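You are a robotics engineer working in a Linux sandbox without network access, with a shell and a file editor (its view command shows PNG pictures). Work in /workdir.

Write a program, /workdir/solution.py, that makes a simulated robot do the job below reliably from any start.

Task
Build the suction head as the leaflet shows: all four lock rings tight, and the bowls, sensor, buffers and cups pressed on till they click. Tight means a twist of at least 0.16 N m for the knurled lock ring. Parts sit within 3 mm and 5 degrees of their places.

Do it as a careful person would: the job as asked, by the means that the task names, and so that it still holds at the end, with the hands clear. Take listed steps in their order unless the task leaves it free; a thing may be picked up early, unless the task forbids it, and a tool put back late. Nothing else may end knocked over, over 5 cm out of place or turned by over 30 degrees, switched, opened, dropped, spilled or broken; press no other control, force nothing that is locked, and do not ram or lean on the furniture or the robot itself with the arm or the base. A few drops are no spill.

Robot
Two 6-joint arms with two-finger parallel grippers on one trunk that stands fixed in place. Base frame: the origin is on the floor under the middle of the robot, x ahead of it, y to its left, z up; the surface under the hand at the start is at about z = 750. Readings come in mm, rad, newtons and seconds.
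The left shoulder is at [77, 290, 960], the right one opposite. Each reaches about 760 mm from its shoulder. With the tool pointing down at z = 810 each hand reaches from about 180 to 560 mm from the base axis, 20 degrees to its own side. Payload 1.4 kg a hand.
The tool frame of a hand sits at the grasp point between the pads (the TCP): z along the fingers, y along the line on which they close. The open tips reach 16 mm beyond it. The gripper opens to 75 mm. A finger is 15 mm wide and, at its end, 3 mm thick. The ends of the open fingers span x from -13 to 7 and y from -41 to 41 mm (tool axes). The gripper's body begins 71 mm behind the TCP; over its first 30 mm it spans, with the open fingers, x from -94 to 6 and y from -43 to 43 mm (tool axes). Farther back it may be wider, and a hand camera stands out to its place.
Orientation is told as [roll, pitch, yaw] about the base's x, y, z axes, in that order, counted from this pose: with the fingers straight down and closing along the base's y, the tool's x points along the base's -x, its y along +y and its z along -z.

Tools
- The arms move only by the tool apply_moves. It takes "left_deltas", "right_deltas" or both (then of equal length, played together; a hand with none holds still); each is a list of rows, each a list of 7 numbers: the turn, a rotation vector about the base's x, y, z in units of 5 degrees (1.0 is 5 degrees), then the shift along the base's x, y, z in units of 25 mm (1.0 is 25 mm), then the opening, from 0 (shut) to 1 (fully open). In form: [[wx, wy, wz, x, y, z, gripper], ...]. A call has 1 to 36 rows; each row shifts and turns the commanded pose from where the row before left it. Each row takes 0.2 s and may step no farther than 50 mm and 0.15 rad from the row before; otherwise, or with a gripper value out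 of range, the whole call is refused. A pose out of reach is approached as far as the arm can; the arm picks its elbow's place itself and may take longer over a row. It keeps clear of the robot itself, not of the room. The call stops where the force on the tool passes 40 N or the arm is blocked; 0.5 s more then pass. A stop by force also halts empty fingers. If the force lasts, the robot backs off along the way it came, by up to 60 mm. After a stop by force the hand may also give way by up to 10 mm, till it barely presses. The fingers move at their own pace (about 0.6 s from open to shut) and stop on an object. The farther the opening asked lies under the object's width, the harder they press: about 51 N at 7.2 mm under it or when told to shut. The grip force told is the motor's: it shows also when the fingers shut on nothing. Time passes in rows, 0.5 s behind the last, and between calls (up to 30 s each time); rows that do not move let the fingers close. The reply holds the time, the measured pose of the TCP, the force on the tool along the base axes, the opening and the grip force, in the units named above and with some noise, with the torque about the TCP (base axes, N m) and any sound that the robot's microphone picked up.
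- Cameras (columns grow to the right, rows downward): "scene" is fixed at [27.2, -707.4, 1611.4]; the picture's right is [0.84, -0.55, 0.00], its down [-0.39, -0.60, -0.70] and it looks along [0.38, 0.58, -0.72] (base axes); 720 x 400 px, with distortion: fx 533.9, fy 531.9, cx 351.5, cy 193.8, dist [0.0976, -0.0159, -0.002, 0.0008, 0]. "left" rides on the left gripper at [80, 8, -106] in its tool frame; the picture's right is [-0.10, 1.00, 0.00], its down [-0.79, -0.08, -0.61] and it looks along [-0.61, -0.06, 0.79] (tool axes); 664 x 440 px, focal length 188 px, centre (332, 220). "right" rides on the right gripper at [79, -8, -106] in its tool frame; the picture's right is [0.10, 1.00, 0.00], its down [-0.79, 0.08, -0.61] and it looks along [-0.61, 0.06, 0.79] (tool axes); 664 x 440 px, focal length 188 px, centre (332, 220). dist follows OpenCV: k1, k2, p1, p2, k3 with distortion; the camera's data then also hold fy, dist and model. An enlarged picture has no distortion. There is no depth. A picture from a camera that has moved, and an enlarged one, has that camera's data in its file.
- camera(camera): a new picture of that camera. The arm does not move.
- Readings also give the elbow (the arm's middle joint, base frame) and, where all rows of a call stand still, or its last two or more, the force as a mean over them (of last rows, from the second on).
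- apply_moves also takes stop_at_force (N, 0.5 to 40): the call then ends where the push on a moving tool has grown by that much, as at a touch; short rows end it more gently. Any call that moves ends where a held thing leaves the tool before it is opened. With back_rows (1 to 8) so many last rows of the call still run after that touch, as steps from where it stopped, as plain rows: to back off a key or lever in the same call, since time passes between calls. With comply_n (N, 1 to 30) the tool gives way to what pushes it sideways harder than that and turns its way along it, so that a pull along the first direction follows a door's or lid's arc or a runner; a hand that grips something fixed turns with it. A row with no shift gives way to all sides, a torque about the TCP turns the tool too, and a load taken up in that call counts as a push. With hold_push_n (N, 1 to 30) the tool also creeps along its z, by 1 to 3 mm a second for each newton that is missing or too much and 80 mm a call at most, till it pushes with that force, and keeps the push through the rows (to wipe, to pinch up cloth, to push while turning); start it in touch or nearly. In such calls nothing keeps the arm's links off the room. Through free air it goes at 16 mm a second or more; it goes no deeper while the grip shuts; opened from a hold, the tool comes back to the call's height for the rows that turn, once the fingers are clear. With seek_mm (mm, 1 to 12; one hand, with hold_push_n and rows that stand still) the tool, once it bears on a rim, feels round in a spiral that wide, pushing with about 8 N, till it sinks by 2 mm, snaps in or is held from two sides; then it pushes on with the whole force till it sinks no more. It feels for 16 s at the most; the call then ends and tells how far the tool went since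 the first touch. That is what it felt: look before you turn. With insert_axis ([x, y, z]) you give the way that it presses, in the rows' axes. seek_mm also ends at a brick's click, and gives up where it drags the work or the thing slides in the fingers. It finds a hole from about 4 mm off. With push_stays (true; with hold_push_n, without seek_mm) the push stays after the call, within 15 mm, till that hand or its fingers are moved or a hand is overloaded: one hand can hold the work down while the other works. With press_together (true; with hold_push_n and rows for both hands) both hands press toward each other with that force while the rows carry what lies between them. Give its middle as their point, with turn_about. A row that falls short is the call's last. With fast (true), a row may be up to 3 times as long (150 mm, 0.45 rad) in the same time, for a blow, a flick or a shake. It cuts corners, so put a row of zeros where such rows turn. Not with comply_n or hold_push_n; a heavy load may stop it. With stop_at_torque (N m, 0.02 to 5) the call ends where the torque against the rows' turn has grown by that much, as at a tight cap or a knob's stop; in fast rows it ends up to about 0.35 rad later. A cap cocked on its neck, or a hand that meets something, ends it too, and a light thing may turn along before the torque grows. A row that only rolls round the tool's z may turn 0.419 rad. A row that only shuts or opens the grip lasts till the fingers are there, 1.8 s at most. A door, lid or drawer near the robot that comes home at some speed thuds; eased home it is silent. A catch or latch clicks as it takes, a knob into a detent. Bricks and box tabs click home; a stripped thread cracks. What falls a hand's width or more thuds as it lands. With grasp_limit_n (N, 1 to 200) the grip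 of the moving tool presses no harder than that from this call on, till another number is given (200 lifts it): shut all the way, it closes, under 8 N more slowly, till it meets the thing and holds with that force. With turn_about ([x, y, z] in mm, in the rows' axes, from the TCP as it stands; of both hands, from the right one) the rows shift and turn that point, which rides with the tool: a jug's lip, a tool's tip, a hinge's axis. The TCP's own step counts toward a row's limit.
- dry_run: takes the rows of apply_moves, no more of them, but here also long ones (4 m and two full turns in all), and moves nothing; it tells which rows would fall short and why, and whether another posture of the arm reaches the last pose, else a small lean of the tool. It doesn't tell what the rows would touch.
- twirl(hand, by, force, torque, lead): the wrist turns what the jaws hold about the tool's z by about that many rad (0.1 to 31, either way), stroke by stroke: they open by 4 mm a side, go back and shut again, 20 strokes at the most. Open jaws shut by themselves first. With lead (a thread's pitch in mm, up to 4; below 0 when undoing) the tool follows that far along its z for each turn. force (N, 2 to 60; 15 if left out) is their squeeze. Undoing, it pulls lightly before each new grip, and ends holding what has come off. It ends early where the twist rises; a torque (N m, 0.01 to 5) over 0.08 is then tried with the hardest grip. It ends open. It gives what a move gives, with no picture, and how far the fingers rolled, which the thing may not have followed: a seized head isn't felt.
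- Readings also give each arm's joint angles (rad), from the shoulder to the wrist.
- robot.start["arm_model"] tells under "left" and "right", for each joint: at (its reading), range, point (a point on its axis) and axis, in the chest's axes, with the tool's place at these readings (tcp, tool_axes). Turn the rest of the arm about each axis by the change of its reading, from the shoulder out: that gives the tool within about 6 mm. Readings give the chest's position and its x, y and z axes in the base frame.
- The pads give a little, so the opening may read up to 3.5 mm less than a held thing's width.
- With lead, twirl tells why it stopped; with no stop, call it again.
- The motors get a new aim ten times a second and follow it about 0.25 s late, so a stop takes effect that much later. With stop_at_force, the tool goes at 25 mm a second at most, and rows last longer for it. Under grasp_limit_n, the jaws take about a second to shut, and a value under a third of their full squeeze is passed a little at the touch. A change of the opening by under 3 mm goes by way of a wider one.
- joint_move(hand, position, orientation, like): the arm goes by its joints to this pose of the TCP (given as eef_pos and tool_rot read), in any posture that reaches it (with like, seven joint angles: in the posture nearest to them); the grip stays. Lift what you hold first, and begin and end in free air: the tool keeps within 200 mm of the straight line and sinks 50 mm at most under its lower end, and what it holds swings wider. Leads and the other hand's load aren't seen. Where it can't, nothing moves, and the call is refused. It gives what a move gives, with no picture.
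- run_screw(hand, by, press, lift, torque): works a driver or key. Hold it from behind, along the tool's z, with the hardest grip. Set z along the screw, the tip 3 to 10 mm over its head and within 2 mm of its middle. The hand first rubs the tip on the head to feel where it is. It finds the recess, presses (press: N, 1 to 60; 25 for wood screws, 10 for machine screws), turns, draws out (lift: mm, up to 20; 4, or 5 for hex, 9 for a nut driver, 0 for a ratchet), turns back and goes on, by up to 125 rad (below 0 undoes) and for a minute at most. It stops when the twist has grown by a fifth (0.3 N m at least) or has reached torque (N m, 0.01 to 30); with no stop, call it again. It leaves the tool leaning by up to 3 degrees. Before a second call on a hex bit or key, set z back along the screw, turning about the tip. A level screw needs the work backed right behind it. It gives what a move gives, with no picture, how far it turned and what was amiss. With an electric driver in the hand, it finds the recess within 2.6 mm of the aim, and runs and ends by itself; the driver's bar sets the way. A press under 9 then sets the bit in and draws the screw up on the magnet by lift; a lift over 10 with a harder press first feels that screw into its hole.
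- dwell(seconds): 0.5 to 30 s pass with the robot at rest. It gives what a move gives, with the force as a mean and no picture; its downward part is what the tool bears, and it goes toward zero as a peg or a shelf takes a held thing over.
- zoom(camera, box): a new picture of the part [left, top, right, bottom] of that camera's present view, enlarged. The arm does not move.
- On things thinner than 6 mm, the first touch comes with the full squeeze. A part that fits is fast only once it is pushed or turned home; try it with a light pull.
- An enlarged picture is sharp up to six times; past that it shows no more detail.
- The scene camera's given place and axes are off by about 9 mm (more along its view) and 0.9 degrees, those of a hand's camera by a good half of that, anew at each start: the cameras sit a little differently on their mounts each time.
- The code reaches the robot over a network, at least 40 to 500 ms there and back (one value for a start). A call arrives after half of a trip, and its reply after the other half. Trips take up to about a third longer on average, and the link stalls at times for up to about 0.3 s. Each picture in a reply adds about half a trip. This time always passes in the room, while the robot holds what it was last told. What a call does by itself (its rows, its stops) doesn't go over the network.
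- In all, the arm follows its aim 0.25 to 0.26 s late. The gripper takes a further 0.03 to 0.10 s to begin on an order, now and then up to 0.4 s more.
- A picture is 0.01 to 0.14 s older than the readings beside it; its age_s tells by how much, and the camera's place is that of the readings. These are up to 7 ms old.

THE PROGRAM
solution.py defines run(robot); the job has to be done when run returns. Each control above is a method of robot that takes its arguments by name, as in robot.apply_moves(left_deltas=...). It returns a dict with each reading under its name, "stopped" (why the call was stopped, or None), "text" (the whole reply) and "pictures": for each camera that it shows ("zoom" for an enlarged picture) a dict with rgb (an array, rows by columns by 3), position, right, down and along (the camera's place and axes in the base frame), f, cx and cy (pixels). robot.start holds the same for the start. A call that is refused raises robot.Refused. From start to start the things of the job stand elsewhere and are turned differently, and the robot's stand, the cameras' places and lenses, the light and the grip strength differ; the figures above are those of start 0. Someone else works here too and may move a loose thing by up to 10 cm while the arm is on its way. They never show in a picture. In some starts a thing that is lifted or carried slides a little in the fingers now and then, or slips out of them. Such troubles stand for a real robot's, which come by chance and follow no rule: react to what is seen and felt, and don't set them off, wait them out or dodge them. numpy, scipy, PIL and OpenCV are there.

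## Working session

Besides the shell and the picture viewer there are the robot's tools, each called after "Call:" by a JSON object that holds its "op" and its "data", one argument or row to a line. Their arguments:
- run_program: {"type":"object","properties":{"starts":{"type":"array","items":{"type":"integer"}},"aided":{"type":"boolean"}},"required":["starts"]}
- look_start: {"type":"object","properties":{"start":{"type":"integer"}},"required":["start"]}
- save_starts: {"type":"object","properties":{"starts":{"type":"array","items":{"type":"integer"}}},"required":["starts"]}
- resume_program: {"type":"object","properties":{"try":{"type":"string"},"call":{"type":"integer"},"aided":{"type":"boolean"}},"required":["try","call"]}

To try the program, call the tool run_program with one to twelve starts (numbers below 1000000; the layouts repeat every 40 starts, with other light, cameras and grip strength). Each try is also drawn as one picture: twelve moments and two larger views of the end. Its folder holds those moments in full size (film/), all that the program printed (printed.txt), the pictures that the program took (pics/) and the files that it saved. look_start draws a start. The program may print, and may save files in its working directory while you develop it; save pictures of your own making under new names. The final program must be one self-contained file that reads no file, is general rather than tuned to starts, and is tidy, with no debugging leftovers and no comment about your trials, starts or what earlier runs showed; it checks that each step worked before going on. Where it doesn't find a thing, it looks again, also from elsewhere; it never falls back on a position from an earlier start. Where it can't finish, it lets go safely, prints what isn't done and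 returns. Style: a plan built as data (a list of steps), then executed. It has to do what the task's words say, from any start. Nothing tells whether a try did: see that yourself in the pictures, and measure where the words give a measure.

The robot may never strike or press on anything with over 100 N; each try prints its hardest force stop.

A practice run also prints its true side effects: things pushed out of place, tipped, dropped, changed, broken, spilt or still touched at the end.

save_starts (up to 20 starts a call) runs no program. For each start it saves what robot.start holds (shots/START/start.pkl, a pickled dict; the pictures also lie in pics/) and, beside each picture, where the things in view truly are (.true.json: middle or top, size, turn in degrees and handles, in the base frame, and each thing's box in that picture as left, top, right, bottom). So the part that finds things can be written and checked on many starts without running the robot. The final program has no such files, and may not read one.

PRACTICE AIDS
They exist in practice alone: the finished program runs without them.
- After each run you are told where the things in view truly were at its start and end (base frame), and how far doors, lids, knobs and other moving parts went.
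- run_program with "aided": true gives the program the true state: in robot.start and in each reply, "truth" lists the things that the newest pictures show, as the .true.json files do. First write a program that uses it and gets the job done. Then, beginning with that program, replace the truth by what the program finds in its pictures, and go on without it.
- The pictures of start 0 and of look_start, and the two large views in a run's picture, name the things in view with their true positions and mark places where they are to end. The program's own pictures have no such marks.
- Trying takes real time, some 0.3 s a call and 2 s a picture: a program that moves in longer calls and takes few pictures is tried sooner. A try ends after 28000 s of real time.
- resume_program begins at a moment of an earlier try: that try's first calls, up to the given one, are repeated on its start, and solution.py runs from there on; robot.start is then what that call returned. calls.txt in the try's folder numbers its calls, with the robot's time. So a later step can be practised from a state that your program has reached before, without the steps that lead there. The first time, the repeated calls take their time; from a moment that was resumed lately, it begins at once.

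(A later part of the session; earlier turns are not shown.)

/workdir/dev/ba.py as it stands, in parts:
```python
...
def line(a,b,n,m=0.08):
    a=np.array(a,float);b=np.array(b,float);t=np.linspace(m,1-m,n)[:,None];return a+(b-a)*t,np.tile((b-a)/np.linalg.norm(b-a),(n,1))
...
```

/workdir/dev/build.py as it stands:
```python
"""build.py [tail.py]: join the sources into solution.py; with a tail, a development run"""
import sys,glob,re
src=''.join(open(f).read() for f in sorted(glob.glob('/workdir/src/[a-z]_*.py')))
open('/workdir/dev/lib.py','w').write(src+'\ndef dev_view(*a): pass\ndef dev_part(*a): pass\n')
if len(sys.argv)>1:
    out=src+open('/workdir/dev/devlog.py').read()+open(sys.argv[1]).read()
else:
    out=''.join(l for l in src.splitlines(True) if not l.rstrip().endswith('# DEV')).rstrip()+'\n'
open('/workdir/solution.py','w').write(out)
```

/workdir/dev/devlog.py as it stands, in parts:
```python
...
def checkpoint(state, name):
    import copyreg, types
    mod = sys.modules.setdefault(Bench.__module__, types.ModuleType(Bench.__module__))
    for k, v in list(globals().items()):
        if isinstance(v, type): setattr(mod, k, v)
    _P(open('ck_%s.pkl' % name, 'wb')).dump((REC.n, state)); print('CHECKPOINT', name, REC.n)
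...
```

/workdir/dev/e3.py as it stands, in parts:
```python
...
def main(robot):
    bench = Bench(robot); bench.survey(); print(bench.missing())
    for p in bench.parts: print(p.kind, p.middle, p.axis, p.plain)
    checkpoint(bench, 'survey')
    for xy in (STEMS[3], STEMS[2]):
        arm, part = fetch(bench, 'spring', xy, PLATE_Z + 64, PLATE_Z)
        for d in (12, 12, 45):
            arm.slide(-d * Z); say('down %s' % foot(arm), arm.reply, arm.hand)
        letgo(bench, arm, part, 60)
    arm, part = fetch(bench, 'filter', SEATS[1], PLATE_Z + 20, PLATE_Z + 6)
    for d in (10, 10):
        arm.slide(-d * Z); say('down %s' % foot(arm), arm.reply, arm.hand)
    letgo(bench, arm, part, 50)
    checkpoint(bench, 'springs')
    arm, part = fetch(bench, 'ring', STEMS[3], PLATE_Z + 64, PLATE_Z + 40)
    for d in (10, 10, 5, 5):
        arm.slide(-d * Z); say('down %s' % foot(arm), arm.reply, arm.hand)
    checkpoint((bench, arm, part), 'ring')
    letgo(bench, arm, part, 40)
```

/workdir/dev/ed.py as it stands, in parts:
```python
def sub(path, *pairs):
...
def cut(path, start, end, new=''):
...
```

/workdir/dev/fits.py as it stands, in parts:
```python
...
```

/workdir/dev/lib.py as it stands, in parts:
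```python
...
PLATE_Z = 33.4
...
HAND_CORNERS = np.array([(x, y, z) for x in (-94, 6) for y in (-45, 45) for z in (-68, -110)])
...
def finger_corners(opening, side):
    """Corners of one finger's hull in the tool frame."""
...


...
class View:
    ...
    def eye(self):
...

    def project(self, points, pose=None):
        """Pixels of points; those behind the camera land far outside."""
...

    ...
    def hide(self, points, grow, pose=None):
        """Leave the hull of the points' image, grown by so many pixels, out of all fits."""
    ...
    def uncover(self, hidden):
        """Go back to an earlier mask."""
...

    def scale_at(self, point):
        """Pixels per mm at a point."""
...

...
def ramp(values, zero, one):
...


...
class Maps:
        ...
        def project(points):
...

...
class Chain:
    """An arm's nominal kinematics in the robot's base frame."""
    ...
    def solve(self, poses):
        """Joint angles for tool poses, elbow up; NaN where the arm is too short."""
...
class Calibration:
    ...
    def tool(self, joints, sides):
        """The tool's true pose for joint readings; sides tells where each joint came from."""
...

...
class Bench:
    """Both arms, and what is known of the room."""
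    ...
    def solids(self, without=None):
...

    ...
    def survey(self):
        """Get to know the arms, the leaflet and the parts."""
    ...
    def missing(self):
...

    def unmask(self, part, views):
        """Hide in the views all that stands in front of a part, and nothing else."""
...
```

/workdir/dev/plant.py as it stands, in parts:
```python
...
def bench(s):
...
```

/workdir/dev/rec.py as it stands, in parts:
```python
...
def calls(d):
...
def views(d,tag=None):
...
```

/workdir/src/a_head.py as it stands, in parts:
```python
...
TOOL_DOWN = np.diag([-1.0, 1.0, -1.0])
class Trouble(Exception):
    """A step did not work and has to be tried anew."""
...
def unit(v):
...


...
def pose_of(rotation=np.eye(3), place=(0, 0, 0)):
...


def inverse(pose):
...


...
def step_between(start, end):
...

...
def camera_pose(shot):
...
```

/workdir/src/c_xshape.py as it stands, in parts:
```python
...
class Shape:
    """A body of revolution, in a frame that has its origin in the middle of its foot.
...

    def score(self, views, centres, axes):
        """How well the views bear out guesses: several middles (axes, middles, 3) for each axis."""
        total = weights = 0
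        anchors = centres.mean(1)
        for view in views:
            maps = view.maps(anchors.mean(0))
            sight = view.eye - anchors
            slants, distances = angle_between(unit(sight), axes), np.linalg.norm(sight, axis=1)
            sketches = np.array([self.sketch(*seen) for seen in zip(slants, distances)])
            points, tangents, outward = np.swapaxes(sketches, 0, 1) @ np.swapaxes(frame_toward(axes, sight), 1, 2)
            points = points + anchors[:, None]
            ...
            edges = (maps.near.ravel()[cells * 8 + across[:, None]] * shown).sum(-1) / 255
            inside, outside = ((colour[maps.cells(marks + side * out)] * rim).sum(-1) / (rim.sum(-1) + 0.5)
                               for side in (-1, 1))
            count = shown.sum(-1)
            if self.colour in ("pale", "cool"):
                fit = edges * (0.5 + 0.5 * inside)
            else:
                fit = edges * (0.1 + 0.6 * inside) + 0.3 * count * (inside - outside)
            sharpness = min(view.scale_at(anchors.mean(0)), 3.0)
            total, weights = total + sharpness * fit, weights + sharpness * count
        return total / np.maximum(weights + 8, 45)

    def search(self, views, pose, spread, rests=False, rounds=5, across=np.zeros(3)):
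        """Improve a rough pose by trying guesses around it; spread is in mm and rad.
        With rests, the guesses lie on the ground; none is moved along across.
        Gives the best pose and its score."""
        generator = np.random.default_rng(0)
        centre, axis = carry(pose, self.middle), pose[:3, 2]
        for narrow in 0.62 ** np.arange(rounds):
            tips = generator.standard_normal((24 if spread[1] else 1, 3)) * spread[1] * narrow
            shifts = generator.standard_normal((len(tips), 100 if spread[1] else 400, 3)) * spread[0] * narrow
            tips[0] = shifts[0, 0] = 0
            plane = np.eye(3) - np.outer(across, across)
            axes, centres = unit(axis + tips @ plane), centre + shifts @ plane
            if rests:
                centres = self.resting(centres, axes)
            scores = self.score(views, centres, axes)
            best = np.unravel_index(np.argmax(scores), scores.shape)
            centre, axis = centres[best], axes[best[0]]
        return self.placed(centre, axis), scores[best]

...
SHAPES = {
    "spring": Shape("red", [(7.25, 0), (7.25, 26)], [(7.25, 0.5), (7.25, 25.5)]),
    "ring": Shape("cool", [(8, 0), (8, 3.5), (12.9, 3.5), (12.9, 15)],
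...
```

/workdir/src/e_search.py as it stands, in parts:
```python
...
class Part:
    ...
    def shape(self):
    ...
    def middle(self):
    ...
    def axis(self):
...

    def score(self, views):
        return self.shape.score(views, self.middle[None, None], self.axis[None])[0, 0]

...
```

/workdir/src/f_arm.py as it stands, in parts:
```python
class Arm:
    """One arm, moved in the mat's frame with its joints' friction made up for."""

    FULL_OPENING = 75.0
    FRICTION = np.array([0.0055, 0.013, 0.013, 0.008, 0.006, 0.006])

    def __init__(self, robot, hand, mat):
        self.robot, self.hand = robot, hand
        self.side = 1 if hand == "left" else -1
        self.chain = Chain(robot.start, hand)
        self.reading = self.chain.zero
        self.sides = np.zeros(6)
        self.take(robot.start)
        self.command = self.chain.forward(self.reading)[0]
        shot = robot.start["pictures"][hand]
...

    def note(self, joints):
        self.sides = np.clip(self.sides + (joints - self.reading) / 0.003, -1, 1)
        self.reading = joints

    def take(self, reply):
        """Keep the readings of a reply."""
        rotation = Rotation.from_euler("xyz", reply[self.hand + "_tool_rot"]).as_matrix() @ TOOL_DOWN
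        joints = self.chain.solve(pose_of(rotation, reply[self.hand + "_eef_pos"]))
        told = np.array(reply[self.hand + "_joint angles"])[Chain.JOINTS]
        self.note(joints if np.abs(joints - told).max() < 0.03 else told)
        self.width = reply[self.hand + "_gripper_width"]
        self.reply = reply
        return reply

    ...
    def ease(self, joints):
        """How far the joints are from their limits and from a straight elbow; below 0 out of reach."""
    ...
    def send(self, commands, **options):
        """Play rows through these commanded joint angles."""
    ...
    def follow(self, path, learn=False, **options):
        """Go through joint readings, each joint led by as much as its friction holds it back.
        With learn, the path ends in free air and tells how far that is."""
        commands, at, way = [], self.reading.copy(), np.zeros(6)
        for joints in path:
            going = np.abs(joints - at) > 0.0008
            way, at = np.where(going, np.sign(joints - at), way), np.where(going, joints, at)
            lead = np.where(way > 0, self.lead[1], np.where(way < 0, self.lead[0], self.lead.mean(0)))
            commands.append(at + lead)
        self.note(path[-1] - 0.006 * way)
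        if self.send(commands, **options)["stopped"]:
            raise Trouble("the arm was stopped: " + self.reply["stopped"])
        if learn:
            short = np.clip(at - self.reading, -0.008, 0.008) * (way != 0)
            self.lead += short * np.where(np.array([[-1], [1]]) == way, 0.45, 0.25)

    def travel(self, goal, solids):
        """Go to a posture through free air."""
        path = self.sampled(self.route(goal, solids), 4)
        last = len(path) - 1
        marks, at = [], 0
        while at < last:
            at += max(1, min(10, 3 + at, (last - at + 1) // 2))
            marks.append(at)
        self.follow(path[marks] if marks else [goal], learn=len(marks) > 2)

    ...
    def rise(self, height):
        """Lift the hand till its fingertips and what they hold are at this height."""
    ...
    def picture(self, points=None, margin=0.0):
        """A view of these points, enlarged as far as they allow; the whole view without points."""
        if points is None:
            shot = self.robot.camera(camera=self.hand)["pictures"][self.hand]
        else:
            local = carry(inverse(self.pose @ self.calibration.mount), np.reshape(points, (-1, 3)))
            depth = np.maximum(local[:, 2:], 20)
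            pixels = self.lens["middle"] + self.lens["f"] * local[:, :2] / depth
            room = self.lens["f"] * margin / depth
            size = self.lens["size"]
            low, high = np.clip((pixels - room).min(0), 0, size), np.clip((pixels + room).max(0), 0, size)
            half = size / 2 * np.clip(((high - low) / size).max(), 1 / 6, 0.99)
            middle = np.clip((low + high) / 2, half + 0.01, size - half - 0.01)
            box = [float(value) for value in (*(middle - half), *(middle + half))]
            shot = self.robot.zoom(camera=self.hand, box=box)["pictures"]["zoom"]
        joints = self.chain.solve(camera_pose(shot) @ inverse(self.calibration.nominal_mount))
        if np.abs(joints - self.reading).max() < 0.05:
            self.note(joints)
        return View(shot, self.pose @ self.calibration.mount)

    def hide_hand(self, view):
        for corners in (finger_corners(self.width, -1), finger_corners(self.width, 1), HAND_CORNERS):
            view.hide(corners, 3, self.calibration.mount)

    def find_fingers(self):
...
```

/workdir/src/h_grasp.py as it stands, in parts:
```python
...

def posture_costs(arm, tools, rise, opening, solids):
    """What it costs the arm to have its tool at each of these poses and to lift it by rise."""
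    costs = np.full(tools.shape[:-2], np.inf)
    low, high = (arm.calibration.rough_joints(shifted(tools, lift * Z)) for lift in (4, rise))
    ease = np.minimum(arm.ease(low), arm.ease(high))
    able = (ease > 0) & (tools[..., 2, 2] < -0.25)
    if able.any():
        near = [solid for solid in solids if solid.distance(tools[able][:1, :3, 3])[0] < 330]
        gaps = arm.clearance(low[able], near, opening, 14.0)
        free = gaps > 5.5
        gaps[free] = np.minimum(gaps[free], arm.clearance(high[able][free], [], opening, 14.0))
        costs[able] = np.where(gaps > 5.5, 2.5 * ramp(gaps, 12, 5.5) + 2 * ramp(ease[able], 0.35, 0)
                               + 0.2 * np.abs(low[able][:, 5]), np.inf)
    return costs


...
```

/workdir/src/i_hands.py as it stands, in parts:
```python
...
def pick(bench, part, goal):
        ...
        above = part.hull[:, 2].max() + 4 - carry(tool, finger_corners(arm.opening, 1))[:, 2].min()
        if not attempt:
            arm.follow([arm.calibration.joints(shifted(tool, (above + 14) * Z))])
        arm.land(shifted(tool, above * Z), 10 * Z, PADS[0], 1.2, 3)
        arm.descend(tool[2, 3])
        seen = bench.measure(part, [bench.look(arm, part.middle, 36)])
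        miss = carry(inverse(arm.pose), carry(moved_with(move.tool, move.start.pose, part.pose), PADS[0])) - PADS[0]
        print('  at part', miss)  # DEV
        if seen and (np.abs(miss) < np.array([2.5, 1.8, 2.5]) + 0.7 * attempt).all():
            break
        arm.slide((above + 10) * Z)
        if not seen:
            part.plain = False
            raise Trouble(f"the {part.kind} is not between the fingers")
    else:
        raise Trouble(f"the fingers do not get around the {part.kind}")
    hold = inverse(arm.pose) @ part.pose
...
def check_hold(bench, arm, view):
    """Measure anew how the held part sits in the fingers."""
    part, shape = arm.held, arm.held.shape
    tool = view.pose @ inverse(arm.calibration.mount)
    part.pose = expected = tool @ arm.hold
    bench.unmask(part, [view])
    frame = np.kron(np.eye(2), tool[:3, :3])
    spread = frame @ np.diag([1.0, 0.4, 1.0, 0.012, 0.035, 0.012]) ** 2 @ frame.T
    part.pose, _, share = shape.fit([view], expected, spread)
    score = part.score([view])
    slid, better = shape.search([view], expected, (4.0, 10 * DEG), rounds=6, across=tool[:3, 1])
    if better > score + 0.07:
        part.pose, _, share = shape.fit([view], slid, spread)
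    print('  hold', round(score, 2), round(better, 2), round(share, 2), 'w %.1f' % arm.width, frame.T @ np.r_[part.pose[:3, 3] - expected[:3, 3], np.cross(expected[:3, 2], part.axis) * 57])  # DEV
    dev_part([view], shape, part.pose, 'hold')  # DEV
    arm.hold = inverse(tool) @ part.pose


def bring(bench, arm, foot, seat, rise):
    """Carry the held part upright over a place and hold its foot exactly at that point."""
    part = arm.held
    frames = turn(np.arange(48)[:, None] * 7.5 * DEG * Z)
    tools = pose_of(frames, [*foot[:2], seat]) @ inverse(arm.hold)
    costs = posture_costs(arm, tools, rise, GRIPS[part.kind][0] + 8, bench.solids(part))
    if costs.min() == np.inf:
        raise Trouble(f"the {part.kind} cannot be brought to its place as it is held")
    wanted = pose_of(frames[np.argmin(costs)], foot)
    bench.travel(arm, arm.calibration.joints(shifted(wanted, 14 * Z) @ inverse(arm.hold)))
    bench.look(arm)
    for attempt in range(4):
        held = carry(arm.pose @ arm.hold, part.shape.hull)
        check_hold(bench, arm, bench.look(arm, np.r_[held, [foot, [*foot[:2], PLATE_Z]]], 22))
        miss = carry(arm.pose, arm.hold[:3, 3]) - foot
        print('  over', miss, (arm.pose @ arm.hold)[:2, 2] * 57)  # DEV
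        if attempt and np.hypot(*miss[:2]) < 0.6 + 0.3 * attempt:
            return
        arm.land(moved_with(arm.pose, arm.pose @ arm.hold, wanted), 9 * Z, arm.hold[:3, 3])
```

```bash
cd /workdir/dev && cat > noise3.py <<'E'
from rec import *
import sys
np.set_printoptions(precision=2,suppress=True,linewidth=220,formatter={'float':lambda x:'%6.2f'%x})
for d in sys.argv[1:]:
  C=calls(d);st=C[0][2]
  for h in ('left','right'):
    ch=Chain(st,h)
    def pose(r): return pose_of(Rotation.from_euler("xyz", r[h+"_tool_rot"]).as_matrix()@TOOL_DOWN, r[h+"_eef_pos"])
    mount=inverse(pose(st))@camera_pose(st['pictures'][h]);P=pose(st);S=[]
    for n,(name,a,r) in enumerate(C):
        if h+'_eef_pos' in r: P=pose(r)
        elif name in('zoom','camera') and a['camera']==h:
            S.append(step_between(np.eye(4),inverse(P)@camera_pose(list(r['pictures'].values())[0])@inverse(mount))*[1,1,1,1e3,1e3,1e3])
    print(d,h,'first',S[0],S[1],'median',np.median(S,0),'std',np.std(S,0))
print(st['text'][:500]); print({k:v for k,v in st['pictures']['left'].items() if k!='rgb'})
E
python noise3.py 014_start5 014_start6 013_start1
```

```text
014_start5 left first [ -0.01  -0.15  -0.01   0.20  -0.09   0.41] [ -0.01  -0.15  -0.01   0.20  -0.09   0.41] median [  0.25  -0.44  -0.11   1.73  -0.41   0.41] std [  0.22   0.79   0.24   1.21   0.40   0.63]
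014_start5 right first [ -0.09  -0.10   0.00  -0.19   0.08   0.22] [ -0.09  -0.10   0.00  -0.19   0.08   0.22] median [ -0.55  -0.10   0.09  -0.70  -2.07  -0.47] std [  1.22   0.80   0.20   0.93   2.03   1.02]
014_start6 left first [ -0.11   0.00  -0.01   0.26  -0.10  -0.39] [ -0.11   0.00  -0.01   0.26  -0.10  -0.39] median [  0.37  -0.28  -0.01  -0.22  -1.42   1.30] std [  0.42   0.44   0.03   0.56   0.87   0.76]
014_start6 right first [ -0.01   0.28  -0.01  -0.19  -0.16  -0.79] [ -0.01   0.28  -0.01  -0.19  -0.16  -0.79] median [  0.18   0.10  -0.01  -1.09   0.28  -0.32] std [  0.56   0.25   0.27   0.49   0.99   0.65]Traceback (most recent call last):
  File "/workdir/dev/noise3.py", line 14, in <module>
    print(d,h,'first',S[0],S[1],'median',np.median(S,0),'std',np.std(S,0))
                      ~^^^
IndexError: list index out of range
```

```bash
cd /workdir/dev && cat > p.py <<'E'
from ed import *
sub('src/f_arm.py',
'''        joints = self.chain.solve(camera_pose(shot) @ inverse(self.calibration.nominal_mount))
        if np.abs(joints - self.reading).max() < 0.05:
            self.note(joints)
''','',
'''    def note(self, joints):
        self.sides = np.clip(self.sides + (joints - self.reading) / 0.003, -1, 1)
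        self.reading = joints

''','',
'''        self.note(joints if np.abs(joints - told).max() < 0.03 else told)
''','''        joints = joints if np.abs(joints - told).max() < 0.03 else told
        self.sides = np.clip(self.sides + (joints - self.reading) / 0.003, -1, 1)
        self.reading = joints
''',
'''    def hide_hand(self, view):
        for corners in (finger_corners(self.width, -1), finger_corners(self.width, 1), HAND_CORNERS):
            view.hide(corners, 3, self.calibration.mount)
''','''    def hide_hand(self, view, depth=-100):
        """Leave the hand out of a view's fits, as far as its fingers lie before this depth along the tool's x."""
        for side in (-1, 1):
            view.hide(np.maximum(finger_corners(self.width, side), [depth, -100, -100]), 3, self.calibration.mount)
        view.hide(HAND_CORNERS, 3, self.calibration.mount)
''')
cut('src/f_arm.py','        commands, at, way = [], self.reading.copy(), np.zeros(6)','    def travel(','''        commands, at, way, run = [], self.reading, np.zeros(6), np.zeros(6)
        for joints in path:
            going = np.abs(joints - at) > self.DEAD_BAND
            run = np.where(going, joints - at + run * (np.sign(joints - at) == way), run)
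            way, at = np.sign(run), np.where(going, joints, at)
            commands.append(at + np.where(way > 0, self.lead[1], np.where(way < 0, self.lead[0], self.lead.mean(0))))
        if self.send(commands, **options)["stopped"]:
            raise Trouble("the arm was stopped: " + self.reply["stopped"])
        clear = np.abs(run) > 0.006
        self.sides = np.where(clear, way, self.sides)
        if learn:
            short = np.clip(at - self.reading, -0.008, 0.008) * clear
            self.lead += short * np.where(np.array([[-1], [1]]) == way, 0.45, 0.25)

''')
sub('src/f_arm.py','''0.008, 0.006, 0.006])
''','''0.008, 0.006, 0.006])
    DEAD_BAND = np.array([0.0015, 0.001, 0.001, 0.0015, 0.0025, 0.003])
''')
sub('src/c_xshape.py','''Shape("red", [(7.25, 0), (7.25, 26)], [(7.25, 0.5), (7.25, 25.5)])''','''Shape("red", [(6, 0), (7.15, 1.2), (7.15, 24.8), (6, 26)], [(7.0, 1.2), (7.1, 24.8)])''',
'''    def score(self, views, centres, axes):
        """How well the views bear out guesses: several middles (axes, middles, 3) for each axis."""
''','''    def score(self, views, centres, axes, blind=None):
        """How well the views bear out guesses: several middles (axes, middles, 3) for each axis.
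        Hidden marks do not count, or with blind they score that much."""
''','''            sharpness = min(view.scale_at(anchors.mean(0)), 3.0)
''','''            if blind:
                fit, count = fit + blind * (self.MARKS - count), self.MARKS
            sharpness = min(view.scale_at(anchors.mean(0)), 3.0)
''','rounds=5, across=np.zeros(3)):','rounds=5, across=np.zeros(3), blind=None):','scores = self.score(views, centres, axes)','scores = self.score(views, centres, axes, blind)')
sub('src/e_search.py','''    def score(self, views):
        return self.shape.score(views, self.middle[None, None], self.axis[None])[0, 0]''','''    def score(self, views, blind=None):
        return self.shape.score(views, self.middle[None, None], self.axis[None], blind)[0, 0]''')
sub('src/i_hands.py','''    bench.unmask(part, [view])
''','''    view.uncover(0 * view.bare)
    arm.hide_hand(view, 0)
''','score = part.score([view])','score = part.score([view], 0.45)','across=tool[:3, 1])','across=tool[:3, 1], blind=0.45)','if better > score + 0.07:','if better > score + 0.1:',
'np.array([2.5, 1.8, 2.5])','np.array([3.0, 2.3, 3.0])',
'GRIPS[part.kind][0] + 8, bench.solids(part))','GRIPS[part.kind][0] + 8, bench.solids(part), 1.0)')
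sub('src/h_grasp.py','''def posture_costs(arm, tools, rise, opening, solids):
    """What it costs the arm to have its tool at each of these poses and to lift it by rise."""''','''def posture_costs(arm, tools, rise, opening, solids, slack=0.0):
    """What it costs the arm to have its tool at each of these poses and to lift it by rise.
    With a slack of 1, the margins that a plan keeps are used up."""''',
'able = (ease > 0) & (tools[..., 2, 2] < -0.25)','able = (ease > 0.03 - 0.08 * slack) & (tools[..., 2, 2] < -0.25 + 0.1 * slack)',
'free = gaps > 5.5','free = gaps > 5.5 - 3.5 * slack',
'np.where(gaps > 5.5, 2.5 * ramp(gaps, 12, 5.5) + 2 * ramp(ease[able], 0.35, 0)','np.where(gaps > 5.5 - 3.5 * slack, 4 * ramp(gaps, 12, 2) + 2.3 * ramp(ease[able], 0.35, -0.05)')
E
python p.py && python - <<'E'
import sys;sys.path.insert(0,'/workdir/dev')
from ed import *
sub('dev/e3.py','''    bench = Bench(robot); bench.survey(); print(bench.missing())
    for p in bench.parts: print(p.kind, p.middle, p.axis, p.plain)
    checkpoint(bench, 'survey')
''','''    bench = Bench(robot); bench.survey(); print(bench.missing())
    for p in bench.parts: print(p.kind, p.middle, p.axis, p.plain)
    checkpoint(bench, 'survey')
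''')
E
python build.py e3.py; cat ../runs/014_start5/dev.txt | cut -c1-150 | head -30
```

```text
fingers 0.8709677419354839 [ 4.15 -0.97 -2.93  0.13 -0.13  0.03]
fingers 0.7166666666666667 [-0.73 -8.11 -2.11  0.39 -0.12  0.22]
  patches 170 
  patches 0 []
{'spring': 0, 'ring': 0, 'filter': 0, 'bowl': 0, 'sensor': 0, 'buffer': 0, 'cup': 0}
spring [-161.13  332.14   13.  ] [0. 0. 1.] True
spring [-42.77 426.32   1.  ] [0. 0. 1.] False
filter [-131.64  232.68   12.  ] [0. 0. 1.] True
spring [-81.51 282.95  13.  ] [0. 0. 1.] True
cup [  71.87 -341.49   18.  ] [0. 0. 1.] True
ring [-129.53  147.8     7.5 ] [0. 0. 1.] True
buffer [-181.06  102.66   28.  ] [0. 0. 1.] True
ring [-115.84  356.15    7.5 ] [0. 0. 1.] True
filter [-106.07  -60.82   12.  ] [0. 0. 1.] True
spring [-96.09  96.6   13.  ] [0. 0. 1.] True
ring [-39.73 182.58   7.5 ] [0. 0. 1.] True
cup [  76.7  -415.67    6.  ] [0. 0. 1.] False
ring [-193.03  260.74    7.5 ] [0. 0. 1.] False
bowl [  -0.62 -228.74   18.5 ] [0. 0. 1.] True
buffer [ -9.5  234.38  28.  ] [0. 0. 1.] True
bowl [-124.68 -218.86   18.5 ] [0. 0. 1.] True
cup [-195.    -73.41   18.  ] [0. 0. 1.] False
cup [-193.03 -254.55   18.  ] [0. 0. 1.] False
sensor [-141.23 -129.23   30.  ] [0. 0. 1.] False
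CHECKPOINT survey 42
pick spring [-96.09  96.6   13.  ] right tilt 10 cost 3.8 direct
  measure spring 0.87 0.55 [-96.06  97.19  -0.9 ] [-0. -0.  1.] moved [ 0.03  0.59 -0.9 ]
  land [ 1.34 -0.18  1.85]
  land [-0.13 -0.23 -0.6 ]
  measure spring 0.87 0.3 [-95.61  97.17  -0.36] [-0. -0.  1.] moved [ 0.44 -0.02  0.54]
```

Call:
{"op": "run_program", "data": {
  "starts": [5,6]
}}

```text
start 5: the program ran to its end; ended at 178 s after 144 calls; force stops 0; side effects: none; picture: runs/015_start5/film.png
truly, at the start (base frame, mm): coil spring middle [234.0, 337.0, 775.0], turned 80.0 degrees; coil spring middle [352.0, 431.0, 763.0], turned 55.0 degrees; coil spring middle [313.0, 288.0, 775.0], turned -127.0 degrees; coil spring middle [299.0, 102.0, 775.0], turned 103.0 degrees; air filter middle [289.0, -56.0, 774.0], turned -105.0 degrees; air filter middle [263.0, 238.0, 774.0], turned -32.0 degrees; knurled lock ring middle [265.0, 153.0, 769.0], turned -28.0 degrees; suction cup middle [200.0, -69.0, 780.0], turned -109.0 degrees; knurled lock ring middle [202.0, 266.0, 769.0], turned -90.0 degrees; suction cup middle [202.0, -250.0, 780.0], turned 101.0 degrees; knurled lock ring middle [355.0, 188.0, 769.0], turned -46.0 degrees; suction cup middle [466.0, -336.0, 780.0], turned 165.0 degrees; knurled lock ring middle [279.0, 361.0, 769.0], turned 38.0 degrees; suction cup middle [471.0, -410.0, 768.0], turned -119.0 degrees; filter bowl middle [270.0, -214.0, 780.0], turned 38.0 degrees; buffer peg middle [385.0, 240.0, 790.0], turned -38.0 degrees
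truly, at the end (base frame, mm): coil spring middle [234.0, 337.0, 775.0], turned 80.0 degrees; coil spring middle [352.0, 431.0, 763.0], turned 55.0 degrees; coil spring middle [357.0, -91.0, 807.0], turned -10.0 degrees; air filter middle [425.0, -26.0, 813.0], turned 0.0 degrees; knurled lock ring middle [357.0, -90.0, 835.0], turned -8.0 degrees; suction cup middle [200.0, -69.0, 780.0], turned -109.0 degrees; suction cup middle [202.0, -250.0, 780.0], turned 101.0 degrees; knurled lock ring middle [355.0, 188.0, 769.0], turned -46.0 degrees; suction cup middle [466.0, -336.0, 780.0], turned 165.0 degrees; knurled lock ring middle [279.0, 361.0, 769.0], turned 38.0 degrees; suction cup middle [471.0, -410.0, 768.0], turned -119.0 degrees; filter bowl middle [270.0, -214.0, 780.0], turned 38.0 degrees; buffer peg middle [385.0, 240.0, 790.0], turned -38.0 degrees; filter bowl middle [394.0, -224.0, 780.0], turned 76.0 degrees; buffer peg middle [214.0, 108.0, 790.0], turned 12.0 degrees; sheet sensor middle [253.0, -125.0, 792.0], turned 117.0 degrees
wall 299 cpu 13

start 6: the program ran to its end; ended at 73 s after 54 calls; force stops 0; side effects: sh spring0 is still touched; picture: runs/015_start6/film.png
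truly, at the start (base frame, mm): coil spring middle [223.0, -42.0, 775.0], turned 154.0 degrees; coil spring middle [367.0, 164.0, 775.0], turned 0.0 degrees; coil spring middle [367.0, 77.0, 775.0], turned 34.0 degrees; coil spring middle [319.0, 292.0, 763.0], turned -19.0 degrees; air filter middle [319.0, 61.0, 774.0], turned -130.0 degrees; air filter middle [198.0, 40.0, 774.0], turned -140.0 degrees; knurled lock ring middle [219.0, 211.0, 769.0], turned 162.0 degrees; suction cup middle [395.0, -437.0, 780.0], turned 40.0 degrees; knurled lock ring middle [345.0, 240.0, 769.0], turned 104.0 degrees; suction cup middle [200.0, -393.0, 780.0], turned 78.0 degrees; knurled lock ring middle [275.0, 274.0, 757.0], turned 37.0 degrees; suction cup middle [343.0, -520.0, 780.0], turned -124.0 degrees; knurled lock ring middle [404.0, 180.0, 769.0], turned 83.0 degrees; suction cup middle [474.0, -395.0, 780.0], turned 75.0 degrees; filter bowl middle [476.0, -337.0, 780.0], turned -79.0 degrees; buffer peg middle [188.0, -216.0, 778.0], turned 96.0 degrees
truly, at the end (base frame, mm): coil spring middle [224.0, -41.0, 834.0], turned 154.0 degrees; coil spring middle [367.0, 164.0, 775.0], turned 0.0 degrees; coil spring middle [367.0, 77.0, 775.0], turned 34.0 degrees; coil spring middle [319.0, 292.0, 763.0], turned -19.0 degrees; air filter middle [319.0, 61.0, 774.0], turned -130.0 degrees; air filter middle [198.0, 40.0, 774.0], turned -140.0 degrees; knurled lock ring middle [219.0, 211.0, 769.0], turned 162.0 degrees; suction cup middle [395.0, -437.0, 780.0], turned 40.0 degrees; knurled lock ring middle [345.0, 240.0, 769.0], turned 104.0 degrees; suction cup middle [200.0, -393.0, 780.0], turned 78.0 degrees; knurled lock ring middle [275.0, 274.0,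 757.0], turned 37.0 degrees; suction cup middle [343.0, -520.0, 780.0], turned -124.0 degrees; knurled lock ring middle [404.0, 180.0, 769.0], turned 83.0 degrees; filter bowl middle [476.0, -337.0, 780.0], turned -79.0 degrees; buffer peg middle [188.0, -216.0, 778.0], turned 96.0 degrees; filter bowl middle [401.0, -295.0, 780.0], turned 177.0 degrees
wall 130 cpu 12 eat, mouth - seat + 16)
    ~~~~~^^^^^^^^^^^^^^^^^^^^^^^^^^^^^^^^^^^^^^^^^^^^^^^^^^^^^^^^^^^^^^^^^
  File "solution.py", line 1717, in bring
    raise Trouble(f"the {part.kind} cannot be brought to its place as it is held")
<run_path>.Trouble: the spring cannot be brought to its place as it is held
```

```bash
cd /workdir && tail -n +26 runs/015_start5/dev.txt | cut -c1-200; cd dev; python fits.py 015_start5 'hold|end' 0 16
```

```text
pick spring [-95.5   96.51  13.  ] right tilt 10 cost 3.9 direct
  measure spring 0.9 0.68 [-97.12  97.53  -0.03] [-0. -0.  1.] moved [-1.62  1.01 -0.03]
  land [1.79 0.02 1.03]
  land [-0.83 -0.42 -0.28]
  measure spring 0.9 0.6 [-98.03  97.86  -0.78] [ 0. -0.  1.] moved [-0.91  0.34 -0.75]
  at part [-0.18 -0.94  0.24]
  width 13.8
  hold 0.66 0.65 0.51 w 13.8 [-0.01  0.64  0.06  0.17 -2.07 -0.03]
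  hold 0.64 0.68 0.57 w 13.7 [-0.19  0.18 -0.27 -0.02  0.32  0.  ]
  over [-0.72 -0.71 11.81] [0.47 0.29]
  land [ 0.12 -0.24  0.53]
  hold 0.64 0.74 0.3 w 13.7 [ -0.79  -0.15  -1.61  -0.13 -20.86  -0.04]
  over [ 0.49 -0.11  2.12] [-16.28 -12.9 ]
   down [-38.44 -95.23  89.95] 60 t 74.3 F [-2.6 -3.1  0.6] M [-0.01  0.09  0.02] w 13.7  right joints allow a turn about the tool's z of: [2.094, -2.094]
   down [-36.55 -94.    77.83] 61 t 75.4 F [-0.7  0.8  1.4] M [-0.05  0.02  0.02] w 13.7  right joints allow a turn about the tool's z of: [2.094, -2.094]
   down [-35.95 -93.62  33.42] 62 t 77.6 F [ 0.5 -0.4  2.3] M [0.05 0.03 0.  ] w 13.7  right joints allow a turn about the tool's z of: [2.094, -2.094]
   open 63 t 78.6 F [0.6 0.3 1.5] M [-0.02  0.07  0.03] w 22.7  right joints allow a turn about the tool's z of: [2.094, -2.094]
  ended 0.6169231597646732 0.71875 [-36.76 -93.88  -3.96]
pick spring [-82.23 282.95  13.  ] left tilt 20 cost 3.4 direct
  measure spring 0.9 0.67 [-81.55 282.29  -0.41] [-0. -0.  1.] moved [ 0.68 -0.66 -0.41]
  land [-1.81 -1.02 -1.55]
  land [-1.43  0.24 -0.9 ]
  measure spring 0.91 0.7 [-78.95 279.68  -0.74] [-0. -0.  1.] moved [ 2.6  -2.61 -0.32]
  at part [-5.52  1.6   1.74]
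  land [-1.63  0.65 -0.52]
  land [-0.02  0.42 -0.03]
  measure spring 0.89 0.72 [-79.56 280.2   -0.23] [-0. -0.  1.] moved [-0.61  0.52  0.51]
  at part [ 0.36  0.01 -1.12]
  width 13.7
  hold 0.63 0.67 0.49 w 13.7 [-0.19  0.1  -0.02  0.12  0.22 -0.04]
  hold 0.56 0.61 0.54 w 13.7 [-0.17 -0.   -0.2  -0.01  0.25  0.  ]
  over [ 2.12 -2.12 15.09] [-0.06  0.1 ]
  land [ 0.91  0.19 -0.35]
  land [2.01 0.34 1.86]
  land [ 0.69  1.34 -0.26]
  land [-0.04  0.26  0.24]
  hold 0.58 0.62 0.57 w 13.7 [ 0.21 -0.09  0.08  0.04  0.05 -0.01]
  over [-0.14  0.34  0.04] [0.3 0. ]
   down [-39.17  96.3   88.17] 92 t 117.7 F [ 1.  -0.3  2.8] M [ 0.03  0.06 -0.06] w 13.7  left joints allow a turn about the tool's z of: [2.094, -2.094]
   down [-39.12  95.82  86.41] 93 t 118.8 F [ 1.6  0.1 10.7] M [ 0.14  0.14 -0.01] w 13.7  left joints allow a turn about the tool's z of: [2.094, -2.094]
   down [-39.79  95.36  80.7 ] 94 t 121.0 F [-6.1  6.1 29.8] M [ 0.22  0.38 -0.03] w 13.7  left joints allow a turn about the tool's z of: [2.094, -2.094]
   open 95 t 122.8 F [ 1.5 -0.5  0.9] M [0.   0.03 0.01] w 22.8  left joints allow a turn about the tool's z of: [2.094, -2.094]
  ended 0.033583591331269355 0.0 [-49.38  99.21  41.84]
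pick filter [-105.98  -60.79   12.  ] left tilt 10 cost 2.4 direct
  measure filter 0.87 0.91 [-106.13  -60.99    0.93] [-0.  0.  1.] moved [-0.15 -0.19  0.93]
  land [-1.44  0.73  0.61]
  land [1.15 0.42 1.62]
  measure filter 0.85 0.97 [-105.95  -61.15    1.43] [-0. -0.  1.] moved [ 0.19 -0.16  0.5 ]
  at part [-1.52  1.21 -0.66]
  width 19.1
  hold 0.65 0.68 0.97 w 19.1 [-0.05  0.08 -1.23 -0.19  0.02  0.03]
  hold 0.52 0.52 0.92 w 19.1 [ 0.04  0.07  0.08 -0.17  0.19  0.03]
  over [-2.32 -0.14 11.89] [ 0.15 -0.31]
  land [-2.38 -1.09 -1.44]
  land [-1.56  1.22 -4.05]
  land [-0.19  0.04  3.28]
  hold 0.53 0.53 0.97 w 19.1 [ 0.03 -0.02 -0.07  0.1  -0.05 -0.02]
  over [-0.09  0.26  3.41] [0.06 0.1 ]
   down [ 29.73 -30.39  50.43] 117 t 150.5 F [-0.2 -0.6  1.4] M [ 0.04  0.03 -0.02] w 19.1  left joints allow a turn about the tool's z of: [1.92, -2.094]
   down [ 29.62 -30.59  40.25] 118 t 151.5 F [ 2.  -2.3  2.2] M [ 0.03  0.09 -0.04] w 19.1  left joints allow a turn about the tool's z of: [1.92, -2.094]
   open 119 t 152.4 F [0.9 0.8 2.7] M [0.03 0.   0.  ] w 28.1  left joints allow a turn about the tool's z of: [1.92, -2.094]
  ended 0.8907659599482698 0.9232321346507353 [ 30.   -30.85   6.86]
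CHECKPOINT springs 121
pick ring [-129.67  147.84    7.5 ] left tilt 20 cost 1.5 direct
  measure ring 0.83 0.89 [-130.02  147.49    1.  ] [-0.  0.  1.] moved [-0.35 -0.35  1.  ]
  land [-1.09  0.14 -0.06]
  measure ring 0.87 0.87 [-129.32  148.33    1.07] [-0.  0.  1.] moved [0.7  0.85 0.07]
  at part [-0.05  2.04 -0.04]
  width 24.0
  hold 0.63 0.68 0.77 w 24.0 [-0.21 -0.02 -0.23 -0.11 -0.62  0.04]
  hold 0.67 0.7 0.76 w 24.0 [-0.02  0.06  0.05 -0.17  0.03  0.06]
  over [-0.74 -0.06 13.81] [-0.03 -0.19]
  land [ 0.38 -0.2   0.22]
  hold 0.69 0.7 0.73 w 24.0 [-0.05  0.02  0.06 -0.14 -0.03  0.05]
  over [ 0.55 -0.23  0.22] [-0.17 -0.26]
   down [-37.2  -95.13  89.79] 138 t 172.3 F [0.6 0.1 2.3] M [ 0.04  0.03 -0.02] w 24.0  left joints allow a turn about the tool's z of: [2.094, -2.094]
   down [-36.78 -95.24  79.18] 139 t 173.2 F [ 1.4 -0.7  1.2] M [0.03 0.08 0.01] w 24.0  left joints allow a turn about the tool's z of: [2.094, -2.094]
   down [-37.25 -94.65  73.23] 140 t 174.0 F [-0.8 -0.6  0.5] M [0.05 0.06 0.01] w 24.0  left joints allow a turn about the tool's z of: [2.094, -2.094]
   down [-37.36 -94.81  66.65] 141 t 174.8 F [-3.1  2.9  2. ] M [-0.12 -0.07  0.03] w 24.0  left joints allow a turn about the tool's z of: [2.094, -2.094]
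CHECKPOINT ring 141
   open 142 t 175.7 F [ 1.  -1.4  0.9] M [ 0.01  0.03 -0.01] w 34.4  left joints allow a turn about the tool's z of: [2.094, -2.094]
  ended 0.7776405096451535 0.8515366448296441 [-37.61 -95.67  33.06]
16
```

View /workdir/tmp/a.png

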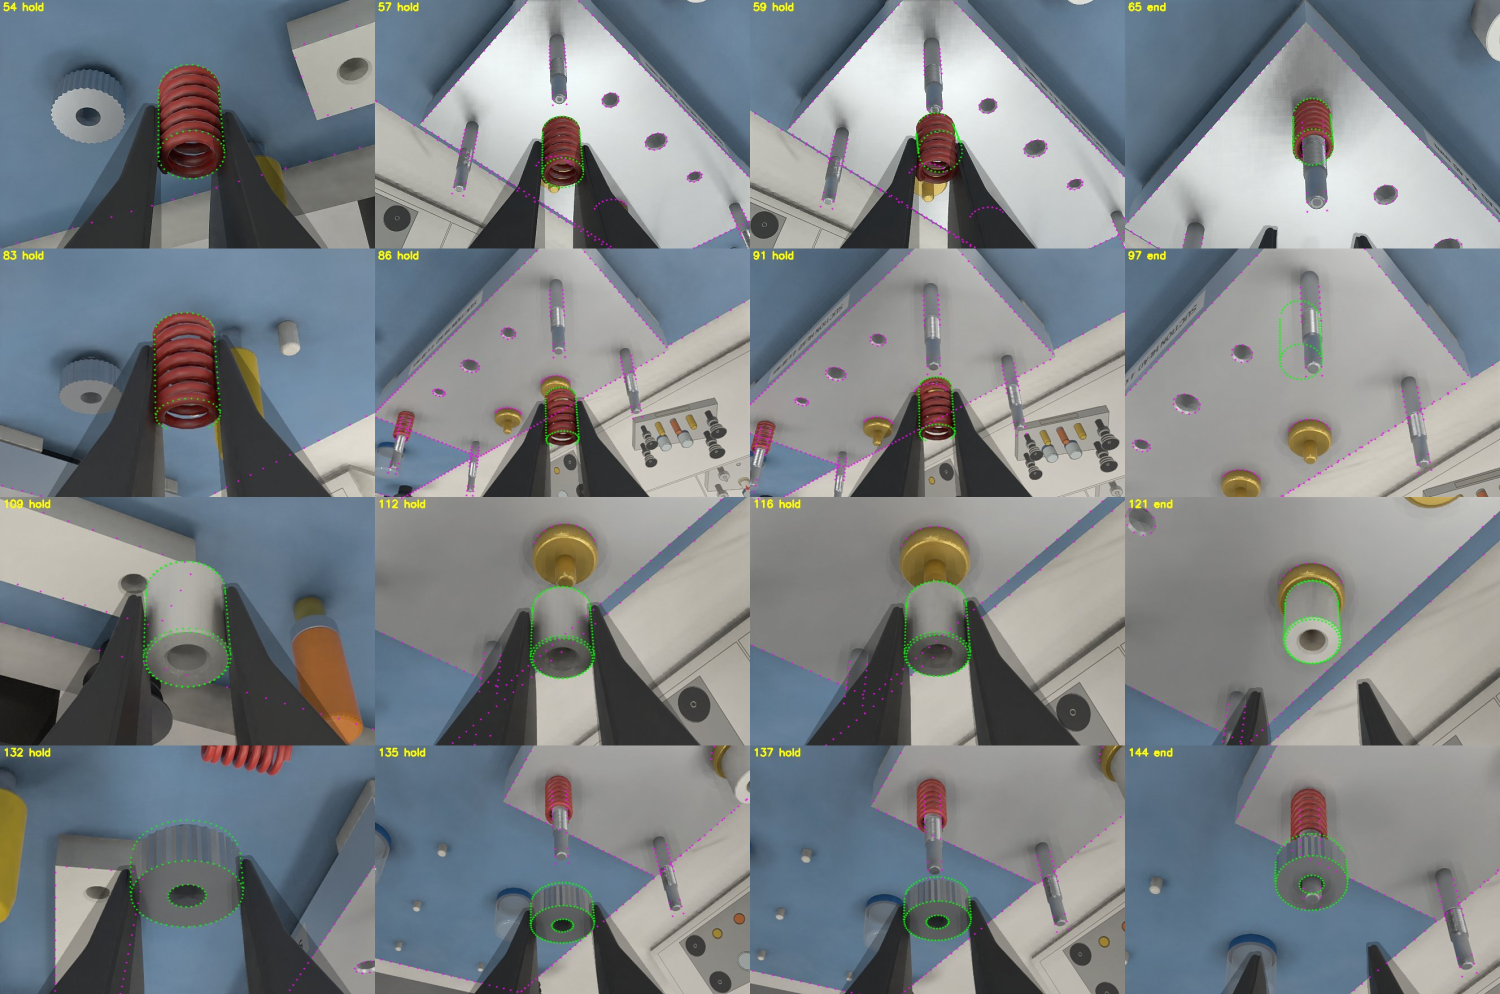

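```bash
cd /workdir/dev && cat > ticks.py <<'E'
"""ticks.py run n,x,y ...: rectified side views of an upright axis with heights above the plate"""
from rec import *
import sys
V={v.n:v for v in views(sys.argv[1])};T=[];k=9
for a in sys.argv[2:]:
    n,x,y=map(float,a.split(','));v=V[int(n)];f=np.array([x,y,PLATE_Z]);s=unit(np.cross(Z,v.eye-f))
    u,z=np.meshgrid(np.arange(-22,22,1/k),np.arange(85,-15,-1/k))
    im=cv2.remap(v.rgb,v.project(f+u[...,None]*s+z[...,None]*Z).astype(np.float32),None,cv2.INTER_CUBIC)
    for h in range(-10,85,5):
        cv2.line(im,(0,(85-h)*k),(60 if h%10 else 100,(85-h)*k),(255,255,0));cv2.circle(im,(22*k,(85-h)*k),2,(0,255,0),-1)
        if h%10==0: cv2.putText(im,str(h),(2,(85-h)*k-3),0,.5,(255,255,0))
    e=v.eye-f-40*Z;cv2.putText(im,'%d el %.0f'%(n,np.degrees(np.arctan2(e[2],np.hypot(*e[:2])))),(120,20),0,.7,(255,0,0),2);T.append(im)
cv2.imwrite('/workdir/tmp/a.png',np.hstack(T)[...,::-1])
E
python ticks.py 015_start5 97,-38,95 91,-38,95 137,-38,-95 144,-38,-95
```

```text
(no output)
```

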